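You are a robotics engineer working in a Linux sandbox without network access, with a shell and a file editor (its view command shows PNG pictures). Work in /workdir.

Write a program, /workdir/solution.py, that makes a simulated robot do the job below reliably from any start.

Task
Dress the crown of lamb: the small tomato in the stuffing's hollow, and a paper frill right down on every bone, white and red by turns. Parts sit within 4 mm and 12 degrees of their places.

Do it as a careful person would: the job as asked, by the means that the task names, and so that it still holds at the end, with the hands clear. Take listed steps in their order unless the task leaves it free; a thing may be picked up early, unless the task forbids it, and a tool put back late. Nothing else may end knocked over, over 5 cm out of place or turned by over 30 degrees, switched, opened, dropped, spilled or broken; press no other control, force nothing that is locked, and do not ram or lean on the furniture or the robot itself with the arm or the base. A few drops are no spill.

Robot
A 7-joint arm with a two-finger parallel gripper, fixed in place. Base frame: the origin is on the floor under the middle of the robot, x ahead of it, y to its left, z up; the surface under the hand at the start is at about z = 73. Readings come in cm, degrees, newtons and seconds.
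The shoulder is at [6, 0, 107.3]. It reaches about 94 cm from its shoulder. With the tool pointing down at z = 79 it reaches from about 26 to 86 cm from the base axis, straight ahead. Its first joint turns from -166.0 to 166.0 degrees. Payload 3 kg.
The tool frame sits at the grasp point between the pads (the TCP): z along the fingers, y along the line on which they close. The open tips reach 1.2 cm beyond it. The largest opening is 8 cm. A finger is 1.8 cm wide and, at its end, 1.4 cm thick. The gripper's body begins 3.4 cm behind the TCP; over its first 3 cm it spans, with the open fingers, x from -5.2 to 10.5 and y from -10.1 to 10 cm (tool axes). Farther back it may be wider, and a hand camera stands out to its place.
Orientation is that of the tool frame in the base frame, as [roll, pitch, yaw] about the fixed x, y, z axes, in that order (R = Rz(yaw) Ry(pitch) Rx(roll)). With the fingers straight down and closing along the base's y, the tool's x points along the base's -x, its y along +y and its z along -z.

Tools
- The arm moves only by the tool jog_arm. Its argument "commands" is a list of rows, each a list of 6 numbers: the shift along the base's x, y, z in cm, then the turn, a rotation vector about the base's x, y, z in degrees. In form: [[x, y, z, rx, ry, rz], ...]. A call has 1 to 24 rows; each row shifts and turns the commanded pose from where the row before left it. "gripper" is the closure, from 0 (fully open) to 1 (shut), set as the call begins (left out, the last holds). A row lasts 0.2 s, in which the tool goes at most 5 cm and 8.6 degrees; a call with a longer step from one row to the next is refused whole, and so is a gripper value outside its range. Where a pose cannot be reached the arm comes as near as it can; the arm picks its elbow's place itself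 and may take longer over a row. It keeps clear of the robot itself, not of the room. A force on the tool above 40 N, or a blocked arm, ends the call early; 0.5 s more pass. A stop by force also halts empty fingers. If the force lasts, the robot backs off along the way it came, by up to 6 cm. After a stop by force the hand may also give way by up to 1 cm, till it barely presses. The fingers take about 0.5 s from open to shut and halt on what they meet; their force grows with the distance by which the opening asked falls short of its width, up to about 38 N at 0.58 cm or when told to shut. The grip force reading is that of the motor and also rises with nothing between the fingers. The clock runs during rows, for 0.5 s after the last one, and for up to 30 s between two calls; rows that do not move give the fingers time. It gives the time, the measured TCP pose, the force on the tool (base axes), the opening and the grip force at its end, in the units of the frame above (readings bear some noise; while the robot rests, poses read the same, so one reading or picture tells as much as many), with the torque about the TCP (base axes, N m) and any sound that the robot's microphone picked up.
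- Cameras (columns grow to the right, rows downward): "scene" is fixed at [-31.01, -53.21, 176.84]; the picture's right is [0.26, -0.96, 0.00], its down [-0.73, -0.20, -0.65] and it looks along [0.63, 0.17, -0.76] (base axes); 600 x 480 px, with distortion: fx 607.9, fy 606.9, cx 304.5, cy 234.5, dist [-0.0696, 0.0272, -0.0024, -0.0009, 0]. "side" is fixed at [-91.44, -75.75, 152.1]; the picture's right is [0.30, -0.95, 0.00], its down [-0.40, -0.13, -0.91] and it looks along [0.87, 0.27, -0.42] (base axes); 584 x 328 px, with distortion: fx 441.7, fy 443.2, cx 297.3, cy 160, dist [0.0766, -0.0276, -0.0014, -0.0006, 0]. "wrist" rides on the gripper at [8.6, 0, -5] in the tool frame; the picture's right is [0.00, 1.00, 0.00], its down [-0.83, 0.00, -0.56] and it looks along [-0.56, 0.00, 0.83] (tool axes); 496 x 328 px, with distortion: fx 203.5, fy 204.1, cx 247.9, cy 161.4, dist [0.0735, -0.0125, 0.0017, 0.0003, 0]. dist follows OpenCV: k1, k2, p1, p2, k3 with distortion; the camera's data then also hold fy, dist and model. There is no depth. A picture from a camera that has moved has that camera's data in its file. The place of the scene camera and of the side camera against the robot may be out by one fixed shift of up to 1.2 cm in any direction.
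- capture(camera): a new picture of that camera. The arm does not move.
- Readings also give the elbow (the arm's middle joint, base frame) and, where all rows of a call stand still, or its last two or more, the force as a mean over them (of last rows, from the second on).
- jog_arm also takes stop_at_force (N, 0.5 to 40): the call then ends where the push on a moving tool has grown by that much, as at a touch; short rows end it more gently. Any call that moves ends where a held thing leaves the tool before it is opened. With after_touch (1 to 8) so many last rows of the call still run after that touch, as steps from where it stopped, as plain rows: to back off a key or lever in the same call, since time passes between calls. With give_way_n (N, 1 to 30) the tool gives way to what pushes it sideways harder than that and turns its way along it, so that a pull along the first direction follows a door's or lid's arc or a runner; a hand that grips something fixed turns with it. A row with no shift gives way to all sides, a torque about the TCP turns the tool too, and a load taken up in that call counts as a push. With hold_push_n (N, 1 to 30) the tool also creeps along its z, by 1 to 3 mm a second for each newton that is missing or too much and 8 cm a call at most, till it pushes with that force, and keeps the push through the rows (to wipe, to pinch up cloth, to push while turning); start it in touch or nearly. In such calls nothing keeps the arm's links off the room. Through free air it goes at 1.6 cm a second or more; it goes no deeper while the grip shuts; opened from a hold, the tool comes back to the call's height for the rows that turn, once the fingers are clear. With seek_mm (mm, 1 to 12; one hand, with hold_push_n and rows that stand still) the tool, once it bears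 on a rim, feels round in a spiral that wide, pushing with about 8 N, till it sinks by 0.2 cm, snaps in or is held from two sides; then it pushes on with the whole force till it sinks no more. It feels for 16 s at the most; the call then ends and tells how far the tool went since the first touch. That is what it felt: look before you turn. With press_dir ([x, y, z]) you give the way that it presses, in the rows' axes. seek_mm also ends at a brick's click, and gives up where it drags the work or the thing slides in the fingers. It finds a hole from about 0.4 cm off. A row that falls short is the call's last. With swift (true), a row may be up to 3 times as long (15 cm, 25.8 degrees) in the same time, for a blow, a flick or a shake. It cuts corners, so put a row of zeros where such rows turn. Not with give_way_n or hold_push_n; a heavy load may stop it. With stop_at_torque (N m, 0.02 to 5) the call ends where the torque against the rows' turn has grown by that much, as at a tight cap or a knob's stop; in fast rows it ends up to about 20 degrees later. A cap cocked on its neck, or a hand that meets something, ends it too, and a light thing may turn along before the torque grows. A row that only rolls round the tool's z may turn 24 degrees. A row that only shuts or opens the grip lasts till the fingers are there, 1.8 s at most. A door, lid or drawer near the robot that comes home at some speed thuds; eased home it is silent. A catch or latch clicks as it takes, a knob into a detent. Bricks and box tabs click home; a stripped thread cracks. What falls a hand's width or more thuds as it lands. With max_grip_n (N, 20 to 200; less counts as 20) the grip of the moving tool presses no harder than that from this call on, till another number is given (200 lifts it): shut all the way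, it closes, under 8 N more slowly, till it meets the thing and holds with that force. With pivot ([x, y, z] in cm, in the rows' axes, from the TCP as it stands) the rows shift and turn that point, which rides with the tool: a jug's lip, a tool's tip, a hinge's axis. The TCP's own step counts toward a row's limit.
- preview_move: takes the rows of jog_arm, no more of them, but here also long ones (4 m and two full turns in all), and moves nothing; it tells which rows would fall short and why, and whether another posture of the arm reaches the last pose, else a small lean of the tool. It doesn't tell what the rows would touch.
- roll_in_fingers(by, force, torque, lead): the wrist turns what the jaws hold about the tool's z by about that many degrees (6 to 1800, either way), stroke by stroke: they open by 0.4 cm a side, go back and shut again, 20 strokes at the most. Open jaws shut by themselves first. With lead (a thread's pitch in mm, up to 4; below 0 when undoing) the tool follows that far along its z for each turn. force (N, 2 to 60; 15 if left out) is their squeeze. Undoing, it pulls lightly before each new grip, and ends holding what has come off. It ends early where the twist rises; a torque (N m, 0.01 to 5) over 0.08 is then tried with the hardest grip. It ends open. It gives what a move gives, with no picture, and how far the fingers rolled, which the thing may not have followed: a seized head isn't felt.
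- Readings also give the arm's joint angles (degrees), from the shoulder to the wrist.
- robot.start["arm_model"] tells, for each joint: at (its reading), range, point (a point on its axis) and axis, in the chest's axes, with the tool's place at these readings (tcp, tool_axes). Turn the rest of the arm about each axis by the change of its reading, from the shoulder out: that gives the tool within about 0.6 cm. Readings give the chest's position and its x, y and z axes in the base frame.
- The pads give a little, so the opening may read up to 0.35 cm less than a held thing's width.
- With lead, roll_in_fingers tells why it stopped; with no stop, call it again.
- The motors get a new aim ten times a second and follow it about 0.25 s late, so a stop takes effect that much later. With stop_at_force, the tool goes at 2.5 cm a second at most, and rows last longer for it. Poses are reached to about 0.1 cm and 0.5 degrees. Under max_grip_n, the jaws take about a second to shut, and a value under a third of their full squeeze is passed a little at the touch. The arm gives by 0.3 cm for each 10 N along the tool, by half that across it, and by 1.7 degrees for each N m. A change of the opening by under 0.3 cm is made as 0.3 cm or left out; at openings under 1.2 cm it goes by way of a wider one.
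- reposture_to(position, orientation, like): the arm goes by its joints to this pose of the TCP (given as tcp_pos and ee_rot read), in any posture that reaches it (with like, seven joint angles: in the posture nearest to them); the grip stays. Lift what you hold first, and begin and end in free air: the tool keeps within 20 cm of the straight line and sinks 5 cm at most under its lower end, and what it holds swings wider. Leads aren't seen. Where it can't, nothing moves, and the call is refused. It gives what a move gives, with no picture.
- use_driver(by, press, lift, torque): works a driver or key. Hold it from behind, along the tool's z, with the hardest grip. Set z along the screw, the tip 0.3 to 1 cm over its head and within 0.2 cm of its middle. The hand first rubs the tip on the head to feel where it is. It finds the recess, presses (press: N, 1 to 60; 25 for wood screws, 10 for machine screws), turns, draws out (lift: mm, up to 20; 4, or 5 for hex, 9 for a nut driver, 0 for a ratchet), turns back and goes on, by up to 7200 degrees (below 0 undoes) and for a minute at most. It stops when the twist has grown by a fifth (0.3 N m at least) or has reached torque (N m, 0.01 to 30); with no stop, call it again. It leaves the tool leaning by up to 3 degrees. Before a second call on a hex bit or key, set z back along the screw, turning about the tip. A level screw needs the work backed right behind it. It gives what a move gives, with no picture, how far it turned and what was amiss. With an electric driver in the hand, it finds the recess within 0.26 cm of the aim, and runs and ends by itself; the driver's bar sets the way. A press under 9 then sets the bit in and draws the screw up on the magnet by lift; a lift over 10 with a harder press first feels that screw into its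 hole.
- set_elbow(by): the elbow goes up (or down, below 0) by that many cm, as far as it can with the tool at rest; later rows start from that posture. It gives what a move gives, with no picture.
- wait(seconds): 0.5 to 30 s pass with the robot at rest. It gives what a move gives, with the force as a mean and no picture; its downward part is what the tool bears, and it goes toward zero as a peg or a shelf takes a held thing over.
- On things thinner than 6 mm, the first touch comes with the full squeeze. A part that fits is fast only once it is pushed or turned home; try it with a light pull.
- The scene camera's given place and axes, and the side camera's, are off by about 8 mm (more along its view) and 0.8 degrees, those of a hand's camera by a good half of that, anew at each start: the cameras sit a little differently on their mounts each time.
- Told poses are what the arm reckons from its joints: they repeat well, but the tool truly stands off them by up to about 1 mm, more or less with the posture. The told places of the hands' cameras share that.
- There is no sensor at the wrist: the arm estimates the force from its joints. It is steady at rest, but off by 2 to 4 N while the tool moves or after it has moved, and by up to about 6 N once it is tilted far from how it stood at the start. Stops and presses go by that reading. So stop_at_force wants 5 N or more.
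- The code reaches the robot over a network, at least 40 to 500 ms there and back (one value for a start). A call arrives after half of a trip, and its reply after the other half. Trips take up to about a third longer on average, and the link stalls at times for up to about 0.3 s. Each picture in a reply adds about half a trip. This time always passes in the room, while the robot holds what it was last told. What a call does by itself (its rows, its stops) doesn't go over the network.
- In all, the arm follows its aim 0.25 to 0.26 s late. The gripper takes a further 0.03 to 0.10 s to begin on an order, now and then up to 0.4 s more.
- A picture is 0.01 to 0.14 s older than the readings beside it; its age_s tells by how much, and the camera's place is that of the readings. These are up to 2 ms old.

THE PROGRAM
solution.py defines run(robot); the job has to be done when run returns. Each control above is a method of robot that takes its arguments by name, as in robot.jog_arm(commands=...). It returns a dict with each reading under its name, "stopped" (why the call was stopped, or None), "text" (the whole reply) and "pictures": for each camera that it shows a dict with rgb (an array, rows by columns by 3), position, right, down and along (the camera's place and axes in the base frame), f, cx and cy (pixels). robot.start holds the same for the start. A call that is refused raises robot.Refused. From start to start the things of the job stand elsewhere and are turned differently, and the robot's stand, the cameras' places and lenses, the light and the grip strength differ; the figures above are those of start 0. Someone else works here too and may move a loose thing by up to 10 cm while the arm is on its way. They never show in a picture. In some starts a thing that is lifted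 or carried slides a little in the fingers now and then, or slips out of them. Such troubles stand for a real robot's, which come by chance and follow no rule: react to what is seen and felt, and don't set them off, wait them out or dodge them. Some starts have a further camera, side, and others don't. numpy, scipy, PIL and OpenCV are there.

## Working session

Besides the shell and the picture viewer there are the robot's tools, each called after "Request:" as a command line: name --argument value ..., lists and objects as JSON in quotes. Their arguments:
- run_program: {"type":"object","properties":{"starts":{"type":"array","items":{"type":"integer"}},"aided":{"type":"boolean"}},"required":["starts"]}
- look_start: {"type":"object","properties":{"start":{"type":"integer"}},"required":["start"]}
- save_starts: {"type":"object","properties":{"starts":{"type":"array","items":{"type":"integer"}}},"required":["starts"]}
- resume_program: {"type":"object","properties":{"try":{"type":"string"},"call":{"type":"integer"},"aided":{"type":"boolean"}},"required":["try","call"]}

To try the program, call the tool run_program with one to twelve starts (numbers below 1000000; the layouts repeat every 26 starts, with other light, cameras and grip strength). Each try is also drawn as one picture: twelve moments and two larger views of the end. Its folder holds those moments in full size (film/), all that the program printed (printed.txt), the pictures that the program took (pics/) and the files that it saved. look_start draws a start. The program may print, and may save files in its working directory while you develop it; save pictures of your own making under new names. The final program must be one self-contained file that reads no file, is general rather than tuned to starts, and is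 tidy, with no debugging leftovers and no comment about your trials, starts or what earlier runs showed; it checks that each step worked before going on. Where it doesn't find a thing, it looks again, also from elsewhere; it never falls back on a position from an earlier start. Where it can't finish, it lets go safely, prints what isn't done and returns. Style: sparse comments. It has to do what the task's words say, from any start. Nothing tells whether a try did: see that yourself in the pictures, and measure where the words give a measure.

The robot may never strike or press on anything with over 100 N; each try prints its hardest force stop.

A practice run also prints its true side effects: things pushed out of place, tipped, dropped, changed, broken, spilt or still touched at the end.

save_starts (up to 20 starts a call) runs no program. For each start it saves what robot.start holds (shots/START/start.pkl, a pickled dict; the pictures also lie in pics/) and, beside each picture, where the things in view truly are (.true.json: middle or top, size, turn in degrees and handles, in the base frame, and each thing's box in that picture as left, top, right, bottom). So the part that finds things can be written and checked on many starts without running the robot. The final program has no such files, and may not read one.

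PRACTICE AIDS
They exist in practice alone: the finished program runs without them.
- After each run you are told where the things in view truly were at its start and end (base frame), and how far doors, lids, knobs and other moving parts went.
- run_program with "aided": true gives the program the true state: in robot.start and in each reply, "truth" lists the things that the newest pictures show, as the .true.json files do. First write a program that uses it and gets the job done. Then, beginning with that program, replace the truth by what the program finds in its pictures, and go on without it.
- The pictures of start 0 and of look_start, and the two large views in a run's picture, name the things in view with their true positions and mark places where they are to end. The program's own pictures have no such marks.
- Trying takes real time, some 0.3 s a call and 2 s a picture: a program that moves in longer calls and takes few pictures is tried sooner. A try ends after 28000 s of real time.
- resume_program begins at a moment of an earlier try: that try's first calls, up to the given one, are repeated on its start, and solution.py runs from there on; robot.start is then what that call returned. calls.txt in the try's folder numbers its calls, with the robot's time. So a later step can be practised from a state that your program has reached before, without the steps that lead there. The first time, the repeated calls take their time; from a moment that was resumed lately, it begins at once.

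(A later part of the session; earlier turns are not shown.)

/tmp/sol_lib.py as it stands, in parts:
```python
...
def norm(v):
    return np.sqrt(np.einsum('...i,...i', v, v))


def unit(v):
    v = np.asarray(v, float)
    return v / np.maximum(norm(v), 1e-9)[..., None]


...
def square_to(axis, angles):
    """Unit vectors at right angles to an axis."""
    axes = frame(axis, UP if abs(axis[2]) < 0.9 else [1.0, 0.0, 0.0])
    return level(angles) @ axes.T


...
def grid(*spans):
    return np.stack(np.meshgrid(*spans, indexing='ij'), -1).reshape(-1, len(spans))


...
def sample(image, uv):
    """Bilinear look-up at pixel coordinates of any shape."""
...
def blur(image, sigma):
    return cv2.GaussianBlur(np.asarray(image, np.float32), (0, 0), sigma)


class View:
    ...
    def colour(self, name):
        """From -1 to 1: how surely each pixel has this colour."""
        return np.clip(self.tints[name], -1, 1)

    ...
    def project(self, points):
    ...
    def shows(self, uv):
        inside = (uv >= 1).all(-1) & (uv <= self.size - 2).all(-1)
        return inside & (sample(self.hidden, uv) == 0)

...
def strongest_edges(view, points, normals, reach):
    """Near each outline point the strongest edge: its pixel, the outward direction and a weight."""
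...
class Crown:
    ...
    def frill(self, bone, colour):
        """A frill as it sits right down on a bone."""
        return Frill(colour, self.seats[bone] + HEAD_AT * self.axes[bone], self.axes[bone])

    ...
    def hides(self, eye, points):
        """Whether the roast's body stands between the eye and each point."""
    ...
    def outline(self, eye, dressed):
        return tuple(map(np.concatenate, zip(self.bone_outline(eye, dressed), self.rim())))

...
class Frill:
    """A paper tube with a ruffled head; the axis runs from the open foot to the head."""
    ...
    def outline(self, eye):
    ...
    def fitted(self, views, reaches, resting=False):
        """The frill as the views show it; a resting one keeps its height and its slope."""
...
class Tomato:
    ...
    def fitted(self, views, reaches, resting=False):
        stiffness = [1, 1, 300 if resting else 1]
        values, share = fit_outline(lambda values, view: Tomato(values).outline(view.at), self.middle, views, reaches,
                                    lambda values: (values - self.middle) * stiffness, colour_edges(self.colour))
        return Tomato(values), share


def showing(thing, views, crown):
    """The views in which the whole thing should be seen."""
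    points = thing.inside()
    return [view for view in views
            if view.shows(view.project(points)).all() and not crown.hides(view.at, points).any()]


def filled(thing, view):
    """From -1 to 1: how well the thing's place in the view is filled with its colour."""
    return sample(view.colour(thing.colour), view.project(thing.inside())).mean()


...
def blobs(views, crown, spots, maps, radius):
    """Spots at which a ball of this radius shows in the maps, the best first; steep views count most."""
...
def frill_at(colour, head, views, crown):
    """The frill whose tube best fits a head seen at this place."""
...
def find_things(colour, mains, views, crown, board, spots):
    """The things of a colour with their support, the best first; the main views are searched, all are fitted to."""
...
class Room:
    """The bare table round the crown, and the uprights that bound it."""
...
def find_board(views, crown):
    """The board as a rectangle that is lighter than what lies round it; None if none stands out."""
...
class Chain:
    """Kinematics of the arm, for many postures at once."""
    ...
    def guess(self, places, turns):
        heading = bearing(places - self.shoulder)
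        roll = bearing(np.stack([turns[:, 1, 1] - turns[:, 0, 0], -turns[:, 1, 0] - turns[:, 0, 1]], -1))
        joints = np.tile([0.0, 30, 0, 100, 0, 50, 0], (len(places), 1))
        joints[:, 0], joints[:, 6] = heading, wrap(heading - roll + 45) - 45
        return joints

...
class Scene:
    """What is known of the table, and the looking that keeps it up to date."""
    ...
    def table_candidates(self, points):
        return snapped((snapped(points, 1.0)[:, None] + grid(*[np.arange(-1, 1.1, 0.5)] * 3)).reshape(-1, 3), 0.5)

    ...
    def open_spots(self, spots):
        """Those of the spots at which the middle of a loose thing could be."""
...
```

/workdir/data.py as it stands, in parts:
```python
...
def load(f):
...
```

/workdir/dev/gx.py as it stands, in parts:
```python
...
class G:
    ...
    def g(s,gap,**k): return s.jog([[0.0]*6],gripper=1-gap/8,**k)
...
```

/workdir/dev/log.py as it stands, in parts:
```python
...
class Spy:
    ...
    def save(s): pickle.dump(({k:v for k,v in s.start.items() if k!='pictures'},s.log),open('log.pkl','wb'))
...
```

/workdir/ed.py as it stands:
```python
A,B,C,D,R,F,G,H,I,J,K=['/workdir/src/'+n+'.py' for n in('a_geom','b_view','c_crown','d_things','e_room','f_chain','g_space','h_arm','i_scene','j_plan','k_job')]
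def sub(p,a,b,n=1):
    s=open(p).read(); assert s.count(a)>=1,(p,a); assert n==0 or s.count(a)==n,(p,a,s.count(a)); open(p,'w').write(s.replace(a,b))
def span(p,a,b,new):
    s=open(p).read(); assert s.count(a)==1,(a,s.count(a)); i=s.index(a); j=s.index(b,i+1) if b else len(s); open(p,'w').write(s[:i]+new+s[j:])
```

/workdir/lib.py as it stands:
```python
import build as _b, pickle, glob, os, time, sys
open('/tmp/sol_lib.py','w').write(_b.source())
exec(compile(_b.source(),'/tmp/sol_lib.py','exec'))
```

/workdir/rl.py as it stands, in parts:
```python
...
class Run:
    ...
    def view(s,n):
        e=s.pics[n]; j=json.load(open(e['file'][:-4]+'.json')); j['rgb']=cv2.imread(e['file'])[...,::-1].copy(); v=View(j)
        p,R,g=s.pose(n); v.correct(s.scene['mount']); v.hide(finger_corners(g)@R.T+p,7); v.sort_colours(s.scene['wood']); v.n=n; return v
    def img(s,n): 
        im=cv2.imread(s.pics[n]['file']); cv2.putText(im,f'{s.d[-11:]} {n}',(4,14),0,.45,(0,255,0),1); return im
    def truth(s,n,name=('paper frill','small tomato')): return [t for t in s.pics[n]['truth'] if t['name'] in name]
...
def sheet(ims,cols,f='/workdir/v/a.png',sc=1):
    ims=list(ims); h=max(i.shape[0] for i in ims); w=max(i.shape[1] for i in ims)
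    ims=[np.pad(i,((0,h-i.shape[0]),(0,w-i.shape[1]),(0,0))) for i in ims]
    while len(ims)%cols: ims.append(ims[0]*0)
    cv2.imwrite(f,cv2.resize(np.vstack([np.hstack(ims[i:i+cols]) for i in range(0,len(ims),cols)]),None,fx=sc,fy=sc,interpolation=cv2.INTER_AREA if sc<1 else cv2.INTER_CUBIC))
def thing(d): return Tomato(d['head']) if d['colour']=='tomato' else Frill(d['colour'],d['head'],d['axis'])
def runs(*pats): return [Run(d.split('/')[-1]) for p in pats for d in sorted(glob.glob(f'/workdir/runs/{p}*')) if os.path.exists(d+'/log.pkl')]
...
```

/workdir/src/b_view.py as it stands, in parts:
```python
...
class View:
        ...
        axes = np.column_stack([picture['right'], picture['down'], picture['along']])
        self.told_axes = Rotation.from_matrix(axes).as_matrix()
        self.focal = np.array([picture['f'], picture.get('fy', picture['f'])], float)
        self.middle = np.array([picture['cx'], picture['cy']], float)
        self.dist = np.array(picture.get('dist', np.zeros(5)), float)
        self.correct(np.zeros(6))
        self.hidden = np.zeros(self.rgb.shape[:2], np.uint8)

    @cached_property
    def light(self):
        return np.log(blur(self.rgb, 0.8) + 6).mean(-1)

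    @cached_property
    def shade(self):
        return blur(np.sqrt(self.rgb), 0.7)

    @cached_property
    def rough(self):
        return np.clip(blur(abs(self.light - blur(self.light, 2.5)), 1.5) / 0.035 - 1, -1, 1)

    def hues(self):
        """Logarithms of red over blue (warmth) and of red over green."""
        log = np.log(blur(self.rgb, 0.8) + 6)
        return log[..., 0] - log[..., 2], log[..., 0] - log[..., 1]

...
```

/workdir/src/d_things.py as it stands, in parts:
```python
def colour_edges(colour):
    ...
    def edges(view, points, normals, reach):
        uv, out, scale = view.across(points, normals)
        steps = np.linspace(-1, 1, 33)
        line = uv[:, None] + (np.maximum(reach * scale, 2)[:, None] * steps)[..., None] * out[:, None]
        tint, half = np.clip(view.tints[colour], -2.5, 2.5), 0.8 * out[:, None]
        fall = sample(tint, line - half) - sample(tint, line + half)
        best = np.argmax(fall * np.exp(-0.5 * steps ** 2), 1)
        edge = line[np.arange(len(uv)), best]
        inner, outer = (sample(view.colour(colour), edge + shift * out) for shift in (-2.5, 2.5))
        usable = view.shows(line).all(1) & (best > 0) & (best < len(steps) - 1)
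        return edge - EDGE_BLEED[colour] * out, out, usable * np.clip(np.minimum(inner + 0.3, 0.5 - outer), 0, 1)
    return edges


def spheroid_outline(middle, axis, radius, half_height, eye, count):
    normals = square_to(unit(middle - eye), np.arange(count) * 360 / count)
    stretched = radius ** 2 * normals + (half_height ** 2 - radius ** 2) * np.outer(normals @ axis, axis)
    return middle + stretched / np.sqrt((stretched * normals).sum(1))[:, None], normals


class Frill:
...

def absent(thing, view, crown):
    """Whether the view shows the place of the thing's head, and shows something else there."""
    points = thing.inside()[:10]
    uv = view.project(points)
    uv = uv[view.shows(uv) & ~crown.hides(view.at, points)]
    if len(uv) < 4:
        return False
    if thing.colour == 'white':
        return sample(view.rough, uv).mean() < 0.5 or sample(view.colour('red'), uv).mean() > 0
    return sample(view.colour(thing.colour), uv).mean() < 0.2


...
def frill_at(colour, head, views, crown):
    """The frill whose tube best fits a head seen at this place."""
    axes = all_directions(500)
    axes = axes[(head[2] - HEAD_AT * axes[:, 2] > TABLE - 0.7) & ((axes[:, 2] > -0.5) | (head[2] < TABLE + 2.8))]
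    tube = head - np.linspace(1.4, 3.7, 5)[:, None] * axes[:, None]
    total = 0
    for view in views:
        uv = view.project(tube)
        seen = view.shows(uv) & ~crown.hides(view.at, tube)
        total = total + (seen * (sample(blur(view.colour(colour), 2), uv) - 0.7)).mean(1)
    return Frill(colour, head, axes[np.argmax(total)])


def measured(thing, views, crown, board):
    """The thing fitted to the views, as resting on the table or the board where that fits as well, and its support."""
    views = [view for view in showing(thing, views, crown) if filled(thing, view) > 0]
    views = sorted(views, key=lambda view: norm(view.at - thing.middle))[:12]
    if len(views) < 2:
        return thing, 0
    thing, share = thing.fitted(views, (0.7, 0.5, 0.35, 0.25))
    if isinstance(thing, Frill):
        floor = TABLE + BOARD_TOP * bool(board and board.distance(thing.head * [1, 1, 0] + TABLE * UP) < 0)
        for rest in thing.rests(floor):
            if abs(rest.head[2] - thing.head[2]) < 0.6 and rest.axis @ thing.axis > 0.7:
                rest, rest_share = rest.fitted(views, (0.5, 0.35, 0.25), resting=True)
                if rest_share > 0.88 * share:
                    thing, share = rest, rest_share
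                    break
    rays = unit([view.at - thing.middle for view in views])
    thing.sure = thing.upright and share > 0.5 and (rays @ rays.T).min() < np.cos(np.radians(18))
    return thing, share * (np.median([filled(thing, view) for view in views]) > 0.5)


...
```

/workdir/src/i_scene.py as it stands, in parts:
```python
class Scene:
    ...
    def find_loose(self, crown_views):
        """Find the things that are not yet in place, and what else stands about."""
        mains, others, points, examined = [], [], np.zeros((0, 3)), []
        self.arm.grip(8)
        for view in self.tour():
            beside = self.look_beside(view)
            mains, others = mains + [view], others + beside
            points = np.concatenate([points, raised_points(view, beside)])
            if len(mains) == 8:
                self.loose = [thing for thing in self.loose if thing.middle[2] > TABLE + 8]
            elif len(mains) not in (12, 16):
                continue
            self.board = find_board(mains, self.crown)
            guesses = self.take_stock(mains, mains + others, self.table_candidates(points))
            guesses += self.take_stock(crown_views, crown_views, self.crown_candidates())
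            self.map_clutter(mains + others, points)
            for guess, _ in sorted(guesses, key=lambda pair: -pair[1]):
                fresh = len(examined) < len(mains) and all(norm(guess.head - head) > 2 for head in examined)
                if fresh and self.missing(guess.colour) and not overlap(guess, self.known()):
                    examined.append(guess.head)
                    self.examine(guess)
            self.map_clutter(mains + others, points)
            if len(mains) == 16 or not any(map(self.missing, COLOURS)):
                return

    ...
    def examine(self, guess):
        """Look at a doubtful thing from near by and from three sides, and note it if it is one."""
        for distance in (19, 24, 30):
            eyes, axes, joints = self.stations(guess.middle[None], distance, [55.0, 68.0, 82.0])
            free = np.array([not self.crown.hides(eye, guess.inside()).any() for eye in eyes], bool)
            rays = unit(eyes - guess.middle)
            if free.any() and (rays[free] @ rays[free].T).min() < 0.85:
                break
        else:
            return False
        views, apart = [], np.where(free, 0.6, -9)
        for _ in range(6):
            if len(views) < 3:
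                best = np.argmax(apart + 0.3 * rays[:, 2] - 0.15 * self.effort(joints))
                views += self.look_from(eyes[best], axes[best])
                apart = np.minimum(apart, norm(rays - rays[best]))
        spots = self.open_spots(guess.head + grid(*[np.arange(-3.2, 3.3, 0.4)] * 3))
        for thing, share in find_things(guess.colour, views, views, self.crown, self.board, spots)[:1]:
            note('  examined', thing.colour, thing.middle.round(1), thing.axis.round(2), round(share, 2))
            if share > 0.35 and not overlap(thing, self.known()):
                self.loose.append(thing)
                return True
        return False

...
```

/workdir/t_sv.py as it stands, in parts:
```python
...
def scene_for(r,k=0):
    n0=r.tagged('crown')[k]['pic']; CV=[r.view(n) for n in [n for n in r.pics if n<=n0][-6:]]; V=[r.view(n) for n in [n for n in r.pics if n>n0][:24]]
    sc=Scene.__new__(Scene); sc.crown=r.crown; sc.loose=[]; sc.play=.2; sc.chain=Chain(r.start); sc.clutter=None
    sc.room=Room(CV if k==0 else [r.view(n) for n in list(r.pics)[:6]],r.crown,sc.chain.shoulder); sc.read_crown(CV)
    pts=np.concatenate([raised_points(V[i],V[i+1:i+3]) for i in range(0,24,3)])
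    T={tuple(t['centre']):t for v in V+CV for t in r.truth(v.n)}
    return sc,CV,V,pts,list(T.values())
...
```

```bash
cd /workdir && cat > t_ex.py <<'EOF'
from rl import *
def triples(r):
    ns=list(r.pics); ch=None; out=[]; i=6
    eye=[]
    for n in ns:
        j=json.load(open(r.pics[n]['file'][:-4]+'.json')); eye.append((np.array(j['position']),np.array(j['along'])))
    while i<len(ns)-2:
        for d in (19,24,30):
            P=np.array([e+d*a for e,a in eye[i:i+3]]); A=np.array([a for e,a in eye[i:i+3]])
            if norm(P-P.mean(0)).max()<.6 and (A@A.T).min()<.95: out.append((ns[i:i+3],P.mean(0))); i+=2; break
        i+=1
    return out
if __name__=='__main__':
  for r in runs(*sys.argv[1:]):
    sc=Scene.__new__(Scene); sc.crown=r.crown; sc.loose=[]; sc.seated={}; sc.tomato=None
    k=int(r.d.split('start')[-1]); sc.room=Room([r.view(n) for n in list(r.pics)[:6]],r.crown,Chain(r.start).shoulder)
    o=[]; done=[]
    for ns,p in triples(r):
        if sum(norm(p-q)<2 for q in done)>1: continue
        done.append(p); V=[r.view(n) for n in ns]; T={tuple(t['centre']):t for n in ns for t in r.truth(n)}.values()
        spots=sc.open_spots(p+grid(*[np.arange(-4,4.1,0.4)]*3))
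        near=[t for t in T if norm(t['centre']-p)<3 and 'frill' in t['name']]
        red=near and np.median([sample(v.colour('red'),v.project(np.array(near[0]['centre']))) for v in V])>0
        F=find_things('red' if red else 'white',V,V,r.crown,None,spots)
        if F:
            f,s=F[0]; t=min(T,key=lambda t:norm(t['centre']-f.middle),default=None); d=norm(t['centre']-f.middle) if t else 99
            if d<3: o.append(f"{'r' if red else 'w'}{s:.2f} d{d:.1f} a{np.degrees(np.arccos(f.axis[2]))-t['tilt']:.0f}"+(f' BAD{ns}' if d>.45 or s<.4 or abs(np.degrees(np.arccos(f.axis[2]))-t['tilt'])>12 else ''))
            else: o.append(f"false{s:.2f}"+(f'{ns}' if s>.3 else ''))
        else: o.append(f'MISS{ns}' if near else '-')
    if o: print(r.d[-11:],' | '.join(o),flush=True)
EOF
(python t_ex.py 016 017 019 > /tmp/m1.txt 2>&1; ) & (python t_ex.py 020 >/tmp/m2.txt 2>&1); wait; cat /tmp/m1.txt /tmp/m2.txt
```

```text
/017_start2 r0.67 d0.2 a0 | false0.34[241, 243, 245] | false0.24 | w0.61 d0.3 a-1 | false0.25 | false0.27 | false0.26 | false0.31[282, 284, 286] | w0.51 d0.4 a-2 | - | - | false0.22 | false0.31[343, 345, 348] | false0.22 | false0.21 | false0.21 | false0.20 | false0.35[569, 571, 573] | r0.56 d0.3 a1 | r0.62 d0.3 a-6 | false0.22 | false0.31[724, 727, 729] | - | - | w0.48 d0.5 a-5 BAD[778, 780, 783] | r0.51 d0.3 a0
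/017_start3 w0.51 d0.3 a1 | w0.47 d0.2 a1 | w0.51 d0.3 a1 | r0.57 d0.3 a3 | r0.52 d0.2 a1 | w0.52 d0.2 a1 | r0.58 d0.2 a1
/017_start4 w0.58 d0.2 a2 | w0.59 d0.2 a2 | w0.53 d0.2 a2 | w0.58 d0.1 a2 | false0.20 | false0.25 | false0.20 | false0.24 | r0.62 d0.1 a1 | r0.58 d0.2 a1 | r0.61 d0.2 a2 | r0.66 d0.2 a2 | r0.64 d0.2 a1 | r0.59 d0.2 a0 | - | - | - | - | - | - | - | - | - | - | - | r0.55 d0.2 a2 | r0.58 d0.2 a-1 | r0.46 d0.1 a-9 | - | - | - | - | - | r0.79 d0.1 a0 | - | - | -
/017_start6 r0.52 d0.1 a0
/017_start7 false0.25 | r0.53 d0.1 a-2 | - | - | - | - | - | - | - | false0.26 | r0.56 d0.3 a-3 | r0.53 d0.2 a-0
/017_start8 w0.64 d0.2 a0 | r0.52 d0.2 a0
019_start11 r0.54 d0.1 a2
019_start13 r0.45 d0.2 a0 | r0.55 d0.3 a0
019_start14 r0.54 d0.2 a2
019_start15 w0.58 d0.2 a0 | r0.69 d0.1 a0 | w0.56 d0.2 a0
019_start16 w0.56 d0.1 a2 | - | false0.26 | false0.24 | false0.23 | false0.21 | - | - | false0.21 | false0.23 | false0.21 | false0.26 | false0.35[195, 197, 199] | false0.24 | false0.27 | false0.28 | false0.20 | false0.23 | false0.23 | false0.21 | false0.22
019_start17 r0.50 d0.4 a0 | r0.52 d0.3 a0 | r0.57 d0.2 a0 | r0.58 d0.2 a0
020_start12 r0.71 d0.3 a0 | w0.60 d0.2 a0 | w0.59 d0.1 a0 | r0.76 d0.2 a0
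020_start20 r0.68 d0.1 a0
020_start21 r0.72 d0.1 a0 | r0.73 d0.1 a0 | - | false0.22
020_start22 w0.58 d0.2 a0 | w0.58 d0.2 a0 | w0.53 d0.1 a0
020_start23 r0.60 d0.2 a0 | - | - | w0.31 d0.3 a78 BAD[85, 87, 89] | false0.29 | false0.23 | - | false0.25 | false0.24 | false0.24 | - | - | false0.23 | - | - | false0.20 | r0.57 d0.2 a0 | MISS[485, 488, 492] | false0.22 | - | false0.21 | - | false0.24 | false0.27 | - | false0.21 | - | r0.56 d0.2 a0 | - | false0.20 | false0.21 | false0.37[861, 863, 866] | false0.22 | false0.21 | false0.24 | false0.25 | false0.29 | false0.38[1121, 1123, 1125] | false0.27 | - | - | - | - | - | - | -
020_start25 w0.63 d0.1 a0 | w0.55 d0.1 a0 | w0.25 d2.4 a0 BAD[343, 345, 347] | w0.47 d0.1 a0
```

```bash
cd /workdir && cat > /tmp/t.py <<'EOF'
import sys; sys.path.insert(0,'/workdir')
from t_ex import *
from t_sv import scene_for
def feats(f,V,cr):
    U=[v for v in showing(f,V,cr) if filled(f,v)>0]; U=sorted(U,key=lambda v:norm(v.at-f.middle))[:12]; F=[]
    for v in U:
        if not hasattr(v,'fine'): v.fine=blur(abs(v.light-blur(v.light,2.5)),1.5); v.fine2=blur(abs(v.light-blur(v.light,1.2)),1.5)
        ring=square_to(unit(f.head-v.at),np.arange(0,360,45.)); P=f.at(3.92)+np.concatenate([.35*ring,.8*ring]); uv=v.project(P)
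        F.append([np.percentile(sample(v.fine,uv),15),np.percentile(sample(v.fine2,uv),15),sample(v.rough,uv).mean(),sample(v.colour('white'),uv).mean()])
    return np.median(F,0) if F else np.zeros(4)
rows=[]
for r in runs(*sys.argv[2:]):
    sc,CV,V,pts,T=scene_for(r); sc.seated={}; sc.tomato=None
    sets=[(V[::3],V,sc.open_spots(sc.table_candidates(pts)),T,0)]; done=[]
    for ns,p in triples(r):
        if sum(norm(p-q)<2 for q in done)>0: continue
        done.append(p); W=[r.view(n) for n in ns]; sets.append((W,W,sc.open_spots(p+grid(*[np.arange(-4,4.1,0.4)]*3)),list({tuple(t['centre']):t for n in ns for t in r.truth(n)}.values()),1))
    for M,W,spots,T,kind in sets:
        for f,s in find_things('white',M,W,r.crown,None,spots):
            t=min(T,key=lambda t:norm(t['centre']-f.middle),default=None); d=norm(t['centre']-f.middle) if t else 99
            lab=1 if d<.5 and abs(np.degrees(np.arccos(f.axis[2]))-t['tilt'])<12 else 0 if d>4 else -1
            rows.append([kind,lab,s,*feats(f,W,r.crown),int(r.d.split('start')[-1]),*f.middle])
np.save(sys.argv[1],rows)
EOF
(python /tmp/t.py /tmp/f1.npy 017_start2 017_start7 019_start16 019_start13 019_start10 017_start3 > /tmp/m1.txt 2>&1; ) & (python /tmp/t.py /tmp/f2.npy 020_start2 020_start12 >/tmp/m2.txt 2>&1); wait; cat /tmp/m1.txt /tmp/m2.txt; python - <<'EOF'
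import numpy as np
np.set_printoptions(precision=3,suppress=True,linewidth=160)
A=np.concatenate([np.load('/tmp/f1.npy'),np.load('/tmp/f2.npy')])
for kind in(0,1):
  for lab in (1,0,-1):
    B=A[(A[:,0]==kind)&(A[:,1]==lab)]; print(kind,lab,len(B)); print(np.percentile(B[:,2:7],[0,5,50,90,100],axis=0).T.round(3).tolist())
print(A[(A[:,1]==1)&(A[:,2]<.45)])
EOF
```

```text
0 1 81
[[0.459, 0.585, 0.675, 0.737, 0.837], [0.068, 0.074, 0.092, 0.108, 0.125], [0.018, 0.032, 0.043, 0.054, 0.075], [0.94, 0.952, 0.998, 1.0, 1.0], [0.818, 1.0, 1.0, 1.0, 1.0]]
0 0 245
[[0.2, 0.206, 0.25, 0.322, 0.562], [0.034, 0.047, 0.073, 0.101, 0.133], [0.009, 0.013, 0.023, 0.031, 0.075], [0.538, 0.71, 0.948, 1.0, 1.0], [0.553, 0.79, 0.986, 1.0, 1.0]]
0 -1 27
[[0.21, 0.215, 0.477, 0.591, 0.744], [0.054, 0.066, 0.091, 0.099, 0.114], [0.011, 0.018, 0.043, 0.048, 0.057], [0.845, 0.922, 0.994, 1.0, 1.0], [0.777, 0.908, 1.0, 1.0, 1.0]]
1 1 22
[[0.254, 0.335, 0.495, 0.6, 0.631], [0.021, 0.039, 0.1, 0.112, 0.12], [0.007, 0.007, 0.051, 0.064, 0.07], [0.467, 0.68, 0.995, 1.0, 1.0], [0.755, 0.843, 1.0, 1.0, 1.0]]
1 0 87
[[0.2, 0.201, 0.22, 0.291, 0.365], [0.015, 0.022, 0.051, 0.087, 0.111], [0.003, 0.004, 0.013, 0.034, 0.07], [-0.005, 0.411, 0.793, 0.982, 1.0], [0.406, 0.539, 0.986, 1.0, 1.0]]
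1 -1 16
[[0.203, 0.213, 0.267, 0.347, 0.386], [0.032, 0.035, 0.091, 0.121, 0.131], [0.007, 0.013, 0.039, 0.063, 0.072], [0.354, 0.425, 0.963, 1.0, 1.0], [0.699, 0.702, 0.937, 1.0, 1.0]]
[[ 1.     1.     0.254  0.108  0.054  0.999  1.     7.    74.317 15.279 86.729]
 [ 1.     1.     0.425  0.107  0.062  0.996  1.     3.    31.518 56.614 76.539]
 [ 1.     1.     0.408  0.111  0.068  1.     0.996  3.    31.568 56.581 76.475]
 [ 1.     1.     0.423  0.107  0.057  1.     1.     3.    31.137 64.711 76.202]
 [ 1.     1.     0.373  0.038  0.007  0.676  0.755 12.    65.087 23.083 74.085]
 [ 1.     1.     0.333  0.052  0.01   0.822  0.838 12.    43.968 26.906 74.085]]
```

```bash
cd /workdir && cp -r src old/src_020 && cat > /tmp/e1.py <<'EOF'
import sys; sys.path.insert(0,'/workdir')
from ed import *
sub(B,'''    def hues(self):''','''    @cached_property
    def detail(self):
        return blur(abs(self.light - blur(self.light, 1.2)), 1.5)

    def hues(self):''')
span(D,'''        usable = view.shows(line).all(1) & (best > 0) & (best < len(steps) - 1)
        return edge - EDGE''','''

def spheroid_outline''','''        usable = view.shows(line).all(1) & (best > 0) & (best < len(steps) - 1)
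        edge, weight = edge - EDGE_BLEED[colour] * out, usable * np.clip(np.minimum(inner + 0.3, 0.5 - outer), 0, 1)
        if colour == 'white':
            beyond = line[:, -1] + 3 * out
            on_white = sample(view.colour(colour), np.stack([line[:, 0], line[:, -1], beyond])).min(0) > 0.3
            on_white &= sample(view.detail, beyond) < 0.03
            plain, _, strength = strongest_edges(view, points, normals, reach)
            edge[on_white], weight[on_white] = plain[on_white], strength[on_white]
        return edge, out, weight
    return edges
''')
sub(D,'''def absent(thing, view, crown):''','''def ruffled(frill, view):
    """From 0 to 1: how surely the whole place of the frill's head shows fine detail."""
    ring = square_to(unit(frill.head - view.at), np.arange(0.0, 360, 45))
    uv = view.project(frill.head + np.concatenate([0.35 * ring, 0.8 * ring]))
    return min(np.percentile(sample(view.detail, uv), 15) / 0.03, 1)


def absent(thing, view, crown):''')
span(D,'''    tube = head - np.linspace(1.4''','''

def measured''','''    tube = head - np.linspace(1.4, 3.7, 5)[:, None] * axes[:, None]
    total = 0
    for view in views:
        uv, rays = view.project(tube), unit(tube - view.at)
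        seen = view.shows(uv) & ~crown.hides(view.at, tube) & (norm(np.cross(rays, head - tube)) > HEAD_RADIUS)
        across = np.multiply.outer([[0.45, 1.1], [-0.45, -1.1]], unit(np.cross(axes[:, None], rays)))
        shades = sample(view.shade, view.project(tube + across))
        edged = np.minimum(norm(shades[:, 0] - shades[:, 1]), 1.5).mean(0) / 1.5
        total = total + (seen * (sample(blur(view.colour(colour), 2), uv) + edged - 1.4)).mean(1)
    return Frill(colour, head, axes[np.argmax(total + 0.02 * axes[:, 2])])
''')
sub(D,'''    rays = unit([view.at - thing.middle for view in views])
    thing.sure = thing.upright and share > 0.5 and (rays @ rays.T).min() < np.cos(np.radians(18))
    return thing, share * (np.median([filled(thing, view) for view in views]) > 0.5)
''','''    share *= np.median([filled(thing, view) for view in views]) > 0.5
    if thing.colour == 'white':
        share *= np.median([ruffled(thing, view) for view in views])
    rays = unit([view.at - thing.middle for view in views])
    thing.sure = thing.upright and share > 0.5 and (rays @ rays.T).min() < np.cos(np.radians(18))
    return thing, share
''')
EOF
python /tmp/e1.py; (python t_ex.py 016 017 019 > /tmp/m1.txt 2>&1; python t_sv.py 019 >> /tmp/m1.txt 2>&1 ) & (python t_ex.py 020 >/tmp/m2.txt 2>&1;python t_sv.py 020 016 017_start[2-8] >> /tmp/m2.txt 2>&1); wait; cat /tmp/m1.txt /tmp/m2.txt | sed 's/ - |//g'
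```

```text
/017_start2 r0.67 d0.2 a0 | false0.34[241, 243, 245] | w0.34 d0.3 a-165 BAD[255, 257, 259] | w0.31 d0.3 a-164 BAD[288, 291, 294] | false0.24 | false0.33[569, 571, 573] | r0.56 d0.3 a1 | r0.62 d0.3 a-6 | false0.25 | false0.29 | w0.31 d0.5 a-4 BAD[778, 780, 783] | r0.51 d0.3 a0
/017_start3 w0.53 d0.3 a1 | w0.51 d0.2 a1 | w0.53 d0.3 a1 | r0.58 d0.2 a2 | r0.54 d0.2 a1 | w0.51 d0.2 a1 | r0.57 d0.2 a1
/017_start4 w0.58 d0.2 a2 | w0.62 d0.2 a2 | w0.57 d0.2 a2 | w0.55 d0.1 a2 | r0.62 d0.1 a1 | r0.58 d0.2 a1 | r0.61 d0.2 a2 | r0.66 d0.2 a2 | r0.64 d0.2 a0 | r0.57 d0.2 a1 | r0.55 d0.2 a2 | r0.60 d0.2 a-1 | r0.47 d0.1 a-8 | false0.30[658, 660, 662] | r0.78 d0.1 a0 | -
/017_start6 r0.54 d0.2 a-0
/017_start7 r0.51 d0.1 a-1 | false0.26 | r0.57 d0.4 a-4 | r0.54 d0.2 a0
/017_start8 w0.66 d0.1 a0 | r0.52 d0.2 a0
019_start11 r0.54 d0.1 a1
019_start13 r0.45 d0.2 a0 | r0.53 d0.3 a0
019_start14 r0.54 d0.2 a2
019_start15 w0.69 d0.5 a-9 BAD[64, 66, 68] | r0.69 d0.1 a0 | w0.61 d0.2 a0
019_start16 w0.57 d0.1 a1 | false0.20 | false0.26 | false0.37[195, 197, 199] | false0.26 | false0.25 | false0.26 | false0.22 | -
019_start17 r0.53 d0.4 a1 | r0.52 d0.3 a0 | r0.63 d0.3 a-1 | r0.58 d0.2 a0
019_start10 10s 13 0.19 
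019_start11 10s 13 0.26 
019_start13 9s 12 0.18 [77.2 41.7 75.4] t0 near10.9 guess#0 red 0.84 d0.2 ax[-0. -0.  1.]
019_start14 11s 12 0.32 [79.  39.3 75.4] t0 near12.5 guess#0 red 0.81 d0.3 ax[-0. -0.  1.]
019_start15 11s 11 0.17 [53.8 10.9 74.1] t83 near9.6 guess#0 white 0.83 d0.2 ax[ 0.2 -1.   0.1] | [65.3 17.8 76.4] t0 near4.6 guess#0 red 0.61 d0.7 ax[ 0.1 -0.   1. ]
019_start16 9s 13 0.19 
019_start17 11s 12 0.25 [41.6 80.5 75.4] t0 near6.9 guess#0 red 0.81 d1.0 ax[-0.  -0.1  1. ]
/019_start2 10s 12 0.19 [33.2 80.7 75.4] t0 near7.4 guess#0 red 0.88 d0.3 ax[-0. -0.  1.]
020_start12 r0.71 d0.3 a0 | w0.64 d0.2 a0 | w0.67 d0.3 a-7 | r0.76 d0.2 a0
020_start20 r0.68 d0.1 a0
020_start21 r0.72 d0.1 a0 | r0.74 d0.1 a0 | -
020_start22 w0.58 d0.2 a0 | w0.58 d0.2 a0 | w0.58 d0.1 a0
020_start23 r0.58 d0.2 a0 | w0.62 d0.2 a-2 | false0.31[91, 93, 95] | false0.21 | r0.58 d0.2 a0 | w0.62 d0.2 a-1 | false0.32[494, 496, 499] | false0.25 | false0.24 | r0.56 d0.2 a0 | false0.36[822, 824, 826] | false0.33[861, 863, 866] | false0.23 | false0.28 | false0.42[1121, 1123, 1125] | false0.24 | -
020_start25 w0.65 d0.1 a0 | w0.55 d0.1 a0 | w0.63 d0.1 a0 | w0.54 d0.1 a0
020_start12 12s 11 0.22 [54.  36.7 76.4] t0 near5.6 guess#1 white 0.76 d0.2 ax[ 0. -0.  1.] | [75.  47.4 74.1] t83 near11.5 guess#0 red 0.86 d0.2 ax[ 0.8 -0.6  0.1] | [65.3 23.2 74.1] t83 near7.3 guess#0 white 0.78 d0.2 ax[ 0.3 -1.   0.1]
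020_start18 10s 13 0.20 
020_start19 9s 13 0.24 
020_start20 11s 11 0.22 [36.4 67.1 76.4] t0 near5.7 guess#0 red 0.76 d0.1 ax[-0. -0.  1.] | [71.9 32.3 74.8] t0 near35.2 MISSED
020_start21 10s 12 0.21 [85.4 34.1 75.4] t0 near14.9 guess#0 red 0.79 d1.4 ax[-0.1 -0.   1. ]
020_start22 12s 12 0.20 [35.2 49.6 74.1] t83 near11.5 guess#0 white 0.86 d0.2 ax[ 0.8 -0.5  0.1]
020_start23 11s 10 0.23 [56.1 22.1 76.4] t0 near5.6 MISSED | [80.  32.8 75.4] t0 near12.6 guess#0 red 0.81 d1.0 ax[-0.1 -0.   1. ] | [62.1 11.7 75. ] t59 near7.1 guess#0 white 0.70 d0.3 ax[-0.1 -0.8  0.6]
020_start25 11s 12 0.25 [57.9 10.5 74.1] t83 near7.0 guess#0 white 0.64 d0.1 ax[-0.6 -0.8  0.1]
/016_start0 10s 13 0.18 
/016_start9 9s 13 0.29 
/017_start2 10s 12 0.21 [33.2 80.7 75.4] t0 near7.4 guess#0 red 0.85 d0.9 ax[-0.  -0.1  1. ]
/017_start3 10s 13 0.32 
/017_start4 11s 13 0.29 
/017_start5 10s 13 0.23 
/017_start6 10s 12 0.37 [77.7 19.1 74.1] t83 near6.5 guess#0 red 0.77 d0.1 ax[0.9 0.4 0.1]
/017_start7 9s 13 0.08 
/017_start8 9s 11 0.21 [74.3 50.  76.4] t0 near5.6 guess#0 red 0.86 d0.1 ax[-0. -0.  1.] | [57.9 35.1 74.1] t83 near10.6 guess#0 white 0.87 d0.1 ax[-0.1 -1.   0.1]
```

```bash
cd /workdir && cat > t_one.py <<'EOF'
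from t_ex import *
def show(name,ns,colour='white',top=2):
    r=Run(name); V=[r.view(n) for n in ns]; p=[p for m,p in triples(r) if m[0]==ns[0]][0]
    sc=Scene.__new__(Scene); sc.crown=r.crown; sc.loose=[]; sc.seated={}; sc.tomato=None; sc.room=Room([r.view(n) for n in list(r.pics)[:6]],r.crown,Chain(r.start).shoulder)
    F=find_things(colour,V,V,r.crown,None,sc.open_spots(p+grid(*[np.arange(-4,4.1,0.4)]*3)))
    print(name,[(f.head.round(1).tolist(),f.axis.round(2).tolist(),round(s,2)) for f,s in F[:3]],[(t['centre'],t['tilt']) for t in r.truth(ns[0]) if norm(t['centre']-p)<3])
    ims=[]
    for v in V:
        im=cv2.resize(r.img(v.n),None,fx=3,fy=3,interpolation=cv2.INTER_CUBIC)
        for (f,s),c in zip(F[:top],[(0,255,0),(255,0,255)]):
            for u in v.project(f.outline(v.at)[0]): cv2.circle(im,tuple((u*3+1).astype(int)),1,c,-1)
        u=(v.project(p)*3).astype(int); ims.append(np.pad(im,((130,130),(130,130),(0,0)))[u[1]:u[1]+260,u[0]:u[0]+260])
    return ims
if __name__=='__main__':
    ims=[]
    for a in sys.argv[1:]:
        n,l=a.split(':'); ims+=show(n,[int(x) for x in l.split(',')])
    sheet(ims,6)
EOF
python t_one.py 017_start2:255,257,259 019_start15:64,66,68 020_start23:1121,1123,1125 019_start16:195,197,199 020_start23:822,824,826 017_start2:778,780,783
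```

```text
017_start2 [([38.2, 49.0, 77.2], [-0.21, 0.13, 0.97], np.float64(0.34))] [([38.5, 48.9, 75.4], 180)]
019_start15 [([54.0, 9.5, 75.0], [0.2, -0.94, 0.27], np.float64(0.69)), ([54.1, 9.5, 74.3], [0.21, -0.97, 0.12], np.float64(0.58))] [([53.8, 10.9, 74.1], 83)]
020_start23 [([71.4, -33.9, 76.2], [0.32, -0.2, 0.93], np.float64(0.42)), ([71.0, -34.2, 79.6], [-0.33, -0.19, 0.93], np.float64(0.3))] []
019_start16 [([72.6, -37.6, 78.7], [0.43, 0.24, 0.87], np.float64(0.37)), ([71.5, -38.8, 75.8], [-0.11, -0.14, -0.98], np.float64(0.36)), ([71.5, -38.4, 77.0], [0.0, -0.0, 1.0], np.float64(0.35))] []
020_start23 [([71.4, -33.9, 77.8], [0.76, -0.05, -0.65], np.float64(0.36)), ([71.4, -33.5, 76.7], [0.81, -0.52, -0.27], np.float64(0.32)), ([71.6, -33.5, 74.9], [0.61, 0.4, -0.69], np.float64(0.29))] []
017_start2 [([38.2, 48.7, 74.2], [-0.05, -0.05, -1.0], np.float64(0.31)), ([38.5, 49.1, 77.0], [0.0, -0.0, 1.0], np.float64(0.23))] [([38.5, 48.9, 75.4], 180)]
```

View /workdir/v/a.png

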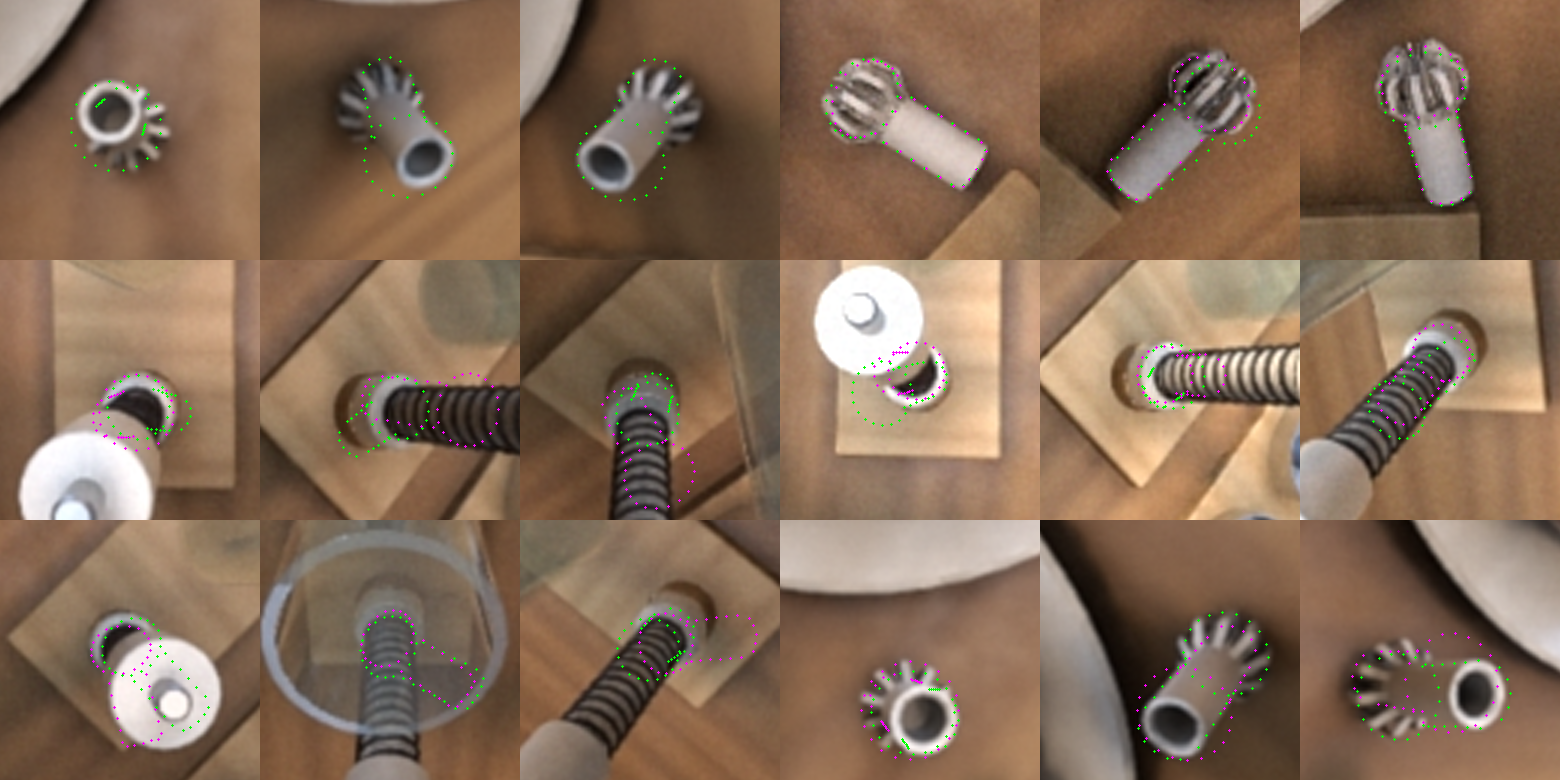

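```bash
cd /workdir && cat > /tmp/e1.py <<'EOF'
import sys; sys.path.insert(0,'/workdir')
from ed import *
span(D,'''def ruffled(frill, view):''','''def absent''','''def ruffled(frill, view):
    """From 0 to 1: how surely the frill's head shows fine detail wherever its tube does not hide it."""
    ray = unit(frill.head - view.at)
    points = frill.head + np.concatenate([radius * square_to(ray, np.arange(0.0, 360, 45)) for radius in (0.35, 0.85)])
    hidden = norm(np.cross(ray, points[:, None] - frill.at(np.arange(0, 3, 0.4)))).min(1) < TUBE_RADIUS
    detail = np.where(hidden & (ray @ frill.axis > 0), 1, sample(view.detail, view.project(points)))
    return min(np.percentile(detail, 15) / 0.03, 1)


''')
span(D,'''    views = [view for view in showing(thing, views, crown) if filled''','''    if isinstance(thing, Frill):
        floor''','''    near = sorted(showing(thing, views, crown), key=lambda view: norm(view.at - thing.middle))[:12]
    for reaches in ((0.7, 0.5), (0.5, 0.35, 0.25)):
        views = [view for view in near if filled(thing, view) > 0]
        if len(views) < 2:
            return thing, 0
        thing, share = thing.fitted(views, reaches)
''')
sub(D,'''    share *= np.median([filled(thing, view) for view in views]) > 0.5
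''','''    share *= (np.median([filled(thing, view) for view in views]) > 0.5) * min(len(views) / len(near) + 0.15, 1)
''')
sub(I,'''            for guess, _ in sorted(guesses, key=lambda pair: -pair[1]):
                fresh = len(examined) < len(mains) and all(norm(guess.head - head) > 2 for head in examined)
                if fresh and self''','''            for guess, share in sorted(guesses, key=lambda pair: -pair[1]):
                fresh = len(examined) < len(mains) and all(norm(guess.head - head) > 2 for head in examined)
                if fresh and (share > 0.45 or len(mains) == 16) and self''')
sub(I,"if share > 0.35 and not overlap","if share > 0.42 and not overlap")
EOF
python /tmp/e1.py; cat > ev.sh <<'EOF'
(python t_ex.py 016 017 019 > /tmp/m1.txt 2>&1; python t_sv.py 019 >> /tmp/m1.txt 2>&1 ) & (python t_ex.py 020 >/tmp/m2.txt 2>&1;python t_sv.py 020 016 017_start[2-8] >> /tmp/m2.txt 2>&1); wait; cat /tmp/m1.txt /tmp/m2.txt | sed -E 's/ - \|//g; s/ false0.2[0-9] \|//g; s/ [rw]0\.[5-8][0-9] d0\.[0-3] a-?[0-3]( \||$)//g; s/\[[0-9. -]*\] t[0-9]+ near[0-9.]+ guess#0 (red|white) 0\.[6-9][0-9] d[01]\.[0-9] ax\[[0-9. -]*\]/g/g'
EOF
bash ev.sh
```

```text
/017_start2 false0.31[241, 243, 245] | w0.51 d0.4 a-2 | false0.31[569, 571, 573] | r0.64 d0.4 a3 | false0.32[712, 714, 716] | w0.40 d0.5 a-4 BAD[778, 780, 783] |
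/017_start3
/017_start4 false0.35[508, 510, 513] | r0.45 d0.1 a-7 | false0.21
/017_start6
/017_start7
/017_start8
019_start11
019_start13 r0.48 d0.2 a0 |
019_start14 r0.47 d0.2 a0
019_start15
019_start16 false0.31[95, 97, 99] | false0.38[195, 197, 199] | false0.34[303, 305, 307] | false0.33[310, 313, 315] | false0.22
019_start17 r0.52 d0.4 a0 |
019_start10 11s 13 0.19 
019_start11 11s 13 0.26 
019_start13 10s 12 0.19 g
019_start14 12s 12 0.32 g
019_start15 12s 12 0.17 g
019_start16 10s 13 0.19 
019_start17 12s 12 0.26 g
/019_start2 12s 12 0.20 g
020_start12
020_start20
020_start21 -
020_start22
020_start23 false0.30 | false0.33[494, 496, 499] | false0.32[822, 824, 826] | false0.34[861, 863, 866] | false0.35[946, 948, 951] | false0.30 | false0.40[1121, 1123, 1125] | -
020_start25
020_start12 13s 11 0.22 [54.  36.7 76.4] t0 near5.6 guess#1 white 0.77 d0.2 ax[ 0. -0.  1.] | g | g
020_start18 11s 13 0.18 
020_start19 11s 13 0.23 
020_start20 13s 11 0.22 g | [71.9 32.3 74.8] t0 near35.2 MISSED
020_start21 10s 12 0.21 g
020_start22 13s 12 0.20 g
020_start23 13s 10 0.24 [56.1 22.1 76.4] t0 near5.6 MISSED | g | g
020_start25 13s 12 0.25 g
/016_start0 12s 13 0.18 
/016_start9 11s 13 0.30 
/017_start2 11s 12 0.21 g
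/017_start3 12s 13 0.32 
/017_start4 13s 13 0.29 
/017_start5 13s 13 0.23 
/017_start6 12s 12 0.27 g
/017_start7 11s 13 0.08 
/017_start8 11s 11 0.22 g | g
```

```bash
cd /workdir && cat > /tmp/t.py <<'EOF'
import sys; sys.path.insert(0,'/workdir')
from t_sv import *
ims=[]
for name,c,col in (('020_start23',[56.1,22.1,76.4],'white'),('020_start12',[54,36.7,76.4],'white'),('020_start20',[71.9,32.3,74.8],'tomato')):
    r=Run(name); sc,CV,V,pts,T=scene_for(r); M=V[::3]; c=np.array(c); sc.board=find_board(M,sc.crown)
    spots=sc.open_spots(sc.table_candidates(pts)); print(name,'pts',(norm(pts-c)<2.5).sum(),'spots',(norm(spots-c-1.6*UP)<.6).sum())
    if col=='white':
        maps=[np.minimum(v.colour(col),v.rough) for v in M]; B=blobs(M,sc.crown,spots,maps,HEAD_RADIUS); print(len(B),[(i,b) for i,b in enumerate(B) if norm(b-c)<4])
        for b in B:
            if norm(b-c)<4:
                f=frill_at(col,b,M,sc.crown); g,s=measured(f,V,sc.crown,sc.board); print(f.axis.round(2),g.head.round(2),g.axis.round(2),s,g.sure)
    U=[v for v in M if v.shows(v.project(c))][:4]
    for v in U:
        u=v.project(c).astype(int); ims.append(np.pad(r.img(v.n),((50,50),(50,50),(0,0)))[u[1]:u[1]+100,u[0]:u[0]+100])
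    ims+=[np.zeros((100,100,3),'u1')]*(4-len(U))
sheet(ims,12,sc=1.4)
EOF
python /tmp/t.py; head -12 runs/020_start20/notes.txt | cut -c1-120;  grep -m3 -B3 surveyed runs/020_start20/notes.txt | cut -c1-120
```

```text
020_start23 pts 81 spots 6
40 []
020_start12 pts 129 spots 10
40 [(19, array([54. , 36.5, 77.5])), (22, array([52.5, 37. , 76. ]))]
[ 0.14 -0.04  0.99] [53.78 36.73 78.  ] [ 0. -0.  1.] 0.7713923454284668 False
[-0.87  0.33 -0.37] [52.76 37.43 75.85] [-0.66  0.43 -0.62] 0.6643197536468506 False
020_start20 pts 222 spots 6
  15 t29/21 crown [54.75 43.4  14.62 54.78 43.39] [-0.29  0.3   0.29  0.08 -0.08  0.51] 0.76
  15 t29/21  ok tomato share 0 off [0. 0. 0.]
  64 t91/74  ok board score 0.79
  64 t91/101   guess red [36.5 67.  76.4] [-0. -0.  1.] share 0.77
  64 t91/101   guess red [26.7 66.7 76.5] [ 0.05 -0.67  0.74] share 0.56
  64 t91/101   guess red [36.5 67.2 75.7] [-0.01  0.39 -0.92] share 0.51
  64 t91/101   guess red [48.  62.8 78.9] [ 0.34  0.41 -0.84] share 0.5
  64 t91/101   guess red [36.7 68.3 73.7] [-0.05 -0.4   0.92] share 0.48
  71 t117/115   examined red [36.3 67.  76.4] [0. 0. 1.] 0.62
  97 t153/141  ok board score 0.93
  97 t153/142 surveyed loose [1, 6, 6] wanted [1, 6, 6] board True clutter 916
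  97 t153/143 move tomato [71.8 32.2 74.8] ax[0. 0. 1.] head a0 t0/0 ->[54.8 43.4 84.1] c1.4
  64 t91/101   guess red [36.7 68.3 73.7] [-0.05 -0.4   0.92] share 0.48
  71 t117/115   examined red [36.3 67.  76.4] [0. 0. 1.] 0.62
  97 t153/141  ok board score 0.93
  97 t153/142 surveyed loose [1, 6, 6] wanted [1, 6, 6] board True clutter 916
```

View /workdir/v/a.png

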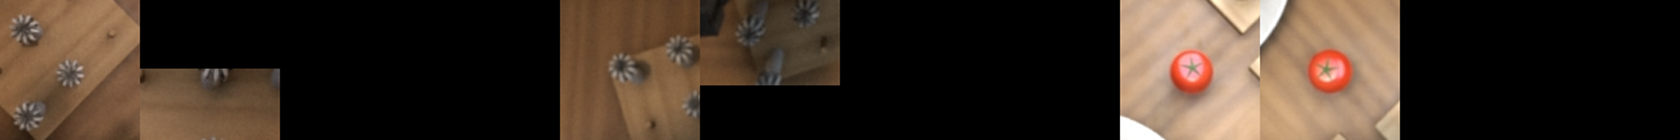

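```bash
cd /workdir && cat > /tmp/t.py <<'EOF'
import sys; sys.path.insert(0,'/workdir')
from t_sv import *
for r in runs(*sys.argv[1:]):
    sc,CV,V,pts,T=scene_for(r); M=V[::3]
    spots=sc.open_spots(sc.table_candidates(pts)); W=[thing(t) for t in r.scene['loose'] if t['colour']=='white']; o=[]
    for mk in (lambda v:v.rough,lambda v:v.detail/.02-1,lambda v:v.detail/.028-1,lambda v:np.log(v.detail/.015+.01)/1.4):
        maps=[np.clip(np.minimum(v.colour('white'),mk(v)),-1,1) for v in M]; B=blobs(M,sc.crown,spots,maps,HEAD_RADIUS)
        o.append(f"{max([min([i for i,b in enumerate(B) if norm(b-w.head)<1.5],default=99) for w in W])}/{len(B)}")
    t=[thing(t) for t in r.scene['loose'] if t['colour']=='tomato'][0]
    for mk in (lambda v:np.minimum(v.tints['tomato'],4-3*v.tints['red']),lambda v:v.tints['tomato']):
        B=blobs(M,sc.crown,spots,[np.clip(mk(v),-1,1) for v in M],TOMATO_RADIUS); i=min([i for i,b in enumerate(B) if norm(b-t.head)<2],default=99)
        o.append(f"t{i}/{len(B)}"+(f" {measured(Tomato(B[i]),V,sc.crown,None)[1]:.2f}" if i<99 else ''))
    print(r.d[-11:],*o,flush=True)
EOF
(python /tmp/t.py 019 016 017_start[45] >/tmp/m1.txt 2>&1)& python /tmp/t.py 020 017_start[3678] >/tmp/m2.txt 2>&1; wait; cat /tmp/m1.txt /tmp/m2.txt
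```

```text
019_start10 18/40 7/40 11/40 11/40 t0/1 0.88 t0/4 0.88
019_start11 31/40 15/40 28/40 22/40 t0/2 0.96 t0/4 0.96
019_start13 12/40 8/40 8/40 8/40 t0/1 0.90 t0/2 0.90
019_start14 99/40 16/40 12/40 25/40 t0/1 1.00 t0/1 1.00
019_start15 11/40 5/40 6/40 6/40 t0/3 0.89 t0/5 0.89
019_start16 10/40 7/40 7/40 7/40 t0/1 0.87 t0/2 0.87
019_start17 27/40 8/40 6/40 9/40 t0/2 1.00 t0/7 1.00
/019_start2 27/40 16/40 25/40 25/40 t0/2 0.91 t0/8 0.91
/016_start0 12/40 5/40 5/40 6/40 t0/2 0.96 t0/4 0.96
/016_start9 23/40 10/40 33/40 18/40 t0/1 0.91 t0/3 0.91
/017_start4 29/40 14/40 23/40 18/40 t0/1 0.92 t0/6 0.92
/017_start5 22/40 6/40 6/40 5/40 t0/2 1.00 t0/5 1.00
020_start12 8/40 6/40 7/26 6/40 t0/1 0.89 t0/2 0.89
020_start18 9/40 5/40 5/40 5/40 t0/2 0.93 t0/5 0.93
020_start19 5/40 5/40 6/40 5/40 t0/2 0.91 t0/6 0.91
020_start20 14/40 13/40 6/40 6/40 t99/0 t99/2
020_start21 10/40 5/40 5/40 5/40 t0/1 0.99 t0/1 0.99
020_start22 99/40 33/40 26/40 37/40 t0/1 0.86 t0/5 0.86
020_start23 99/40 24/40 99/40 34/40 t0/1 0.96 t0/3 1.00
020_start25 8/40 5/40 7/40 6/40 t0/1 0.97 t0/2 0.97
/017_start3 39/40 11/40 6/40 5/40 t0/1 0.82 t0/12 0.82
/017_start6 18/40 7/40 10/40 8/40 t0/3 0.83 t0/4 0.83
/017_start7 16/40 5/40 6/40 5/40 t0/2 0.99 t0/3 0.99
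/017_start8 23/40 9/40 6/40 9/40 t0/5 1.00 t0/6 1.00
```

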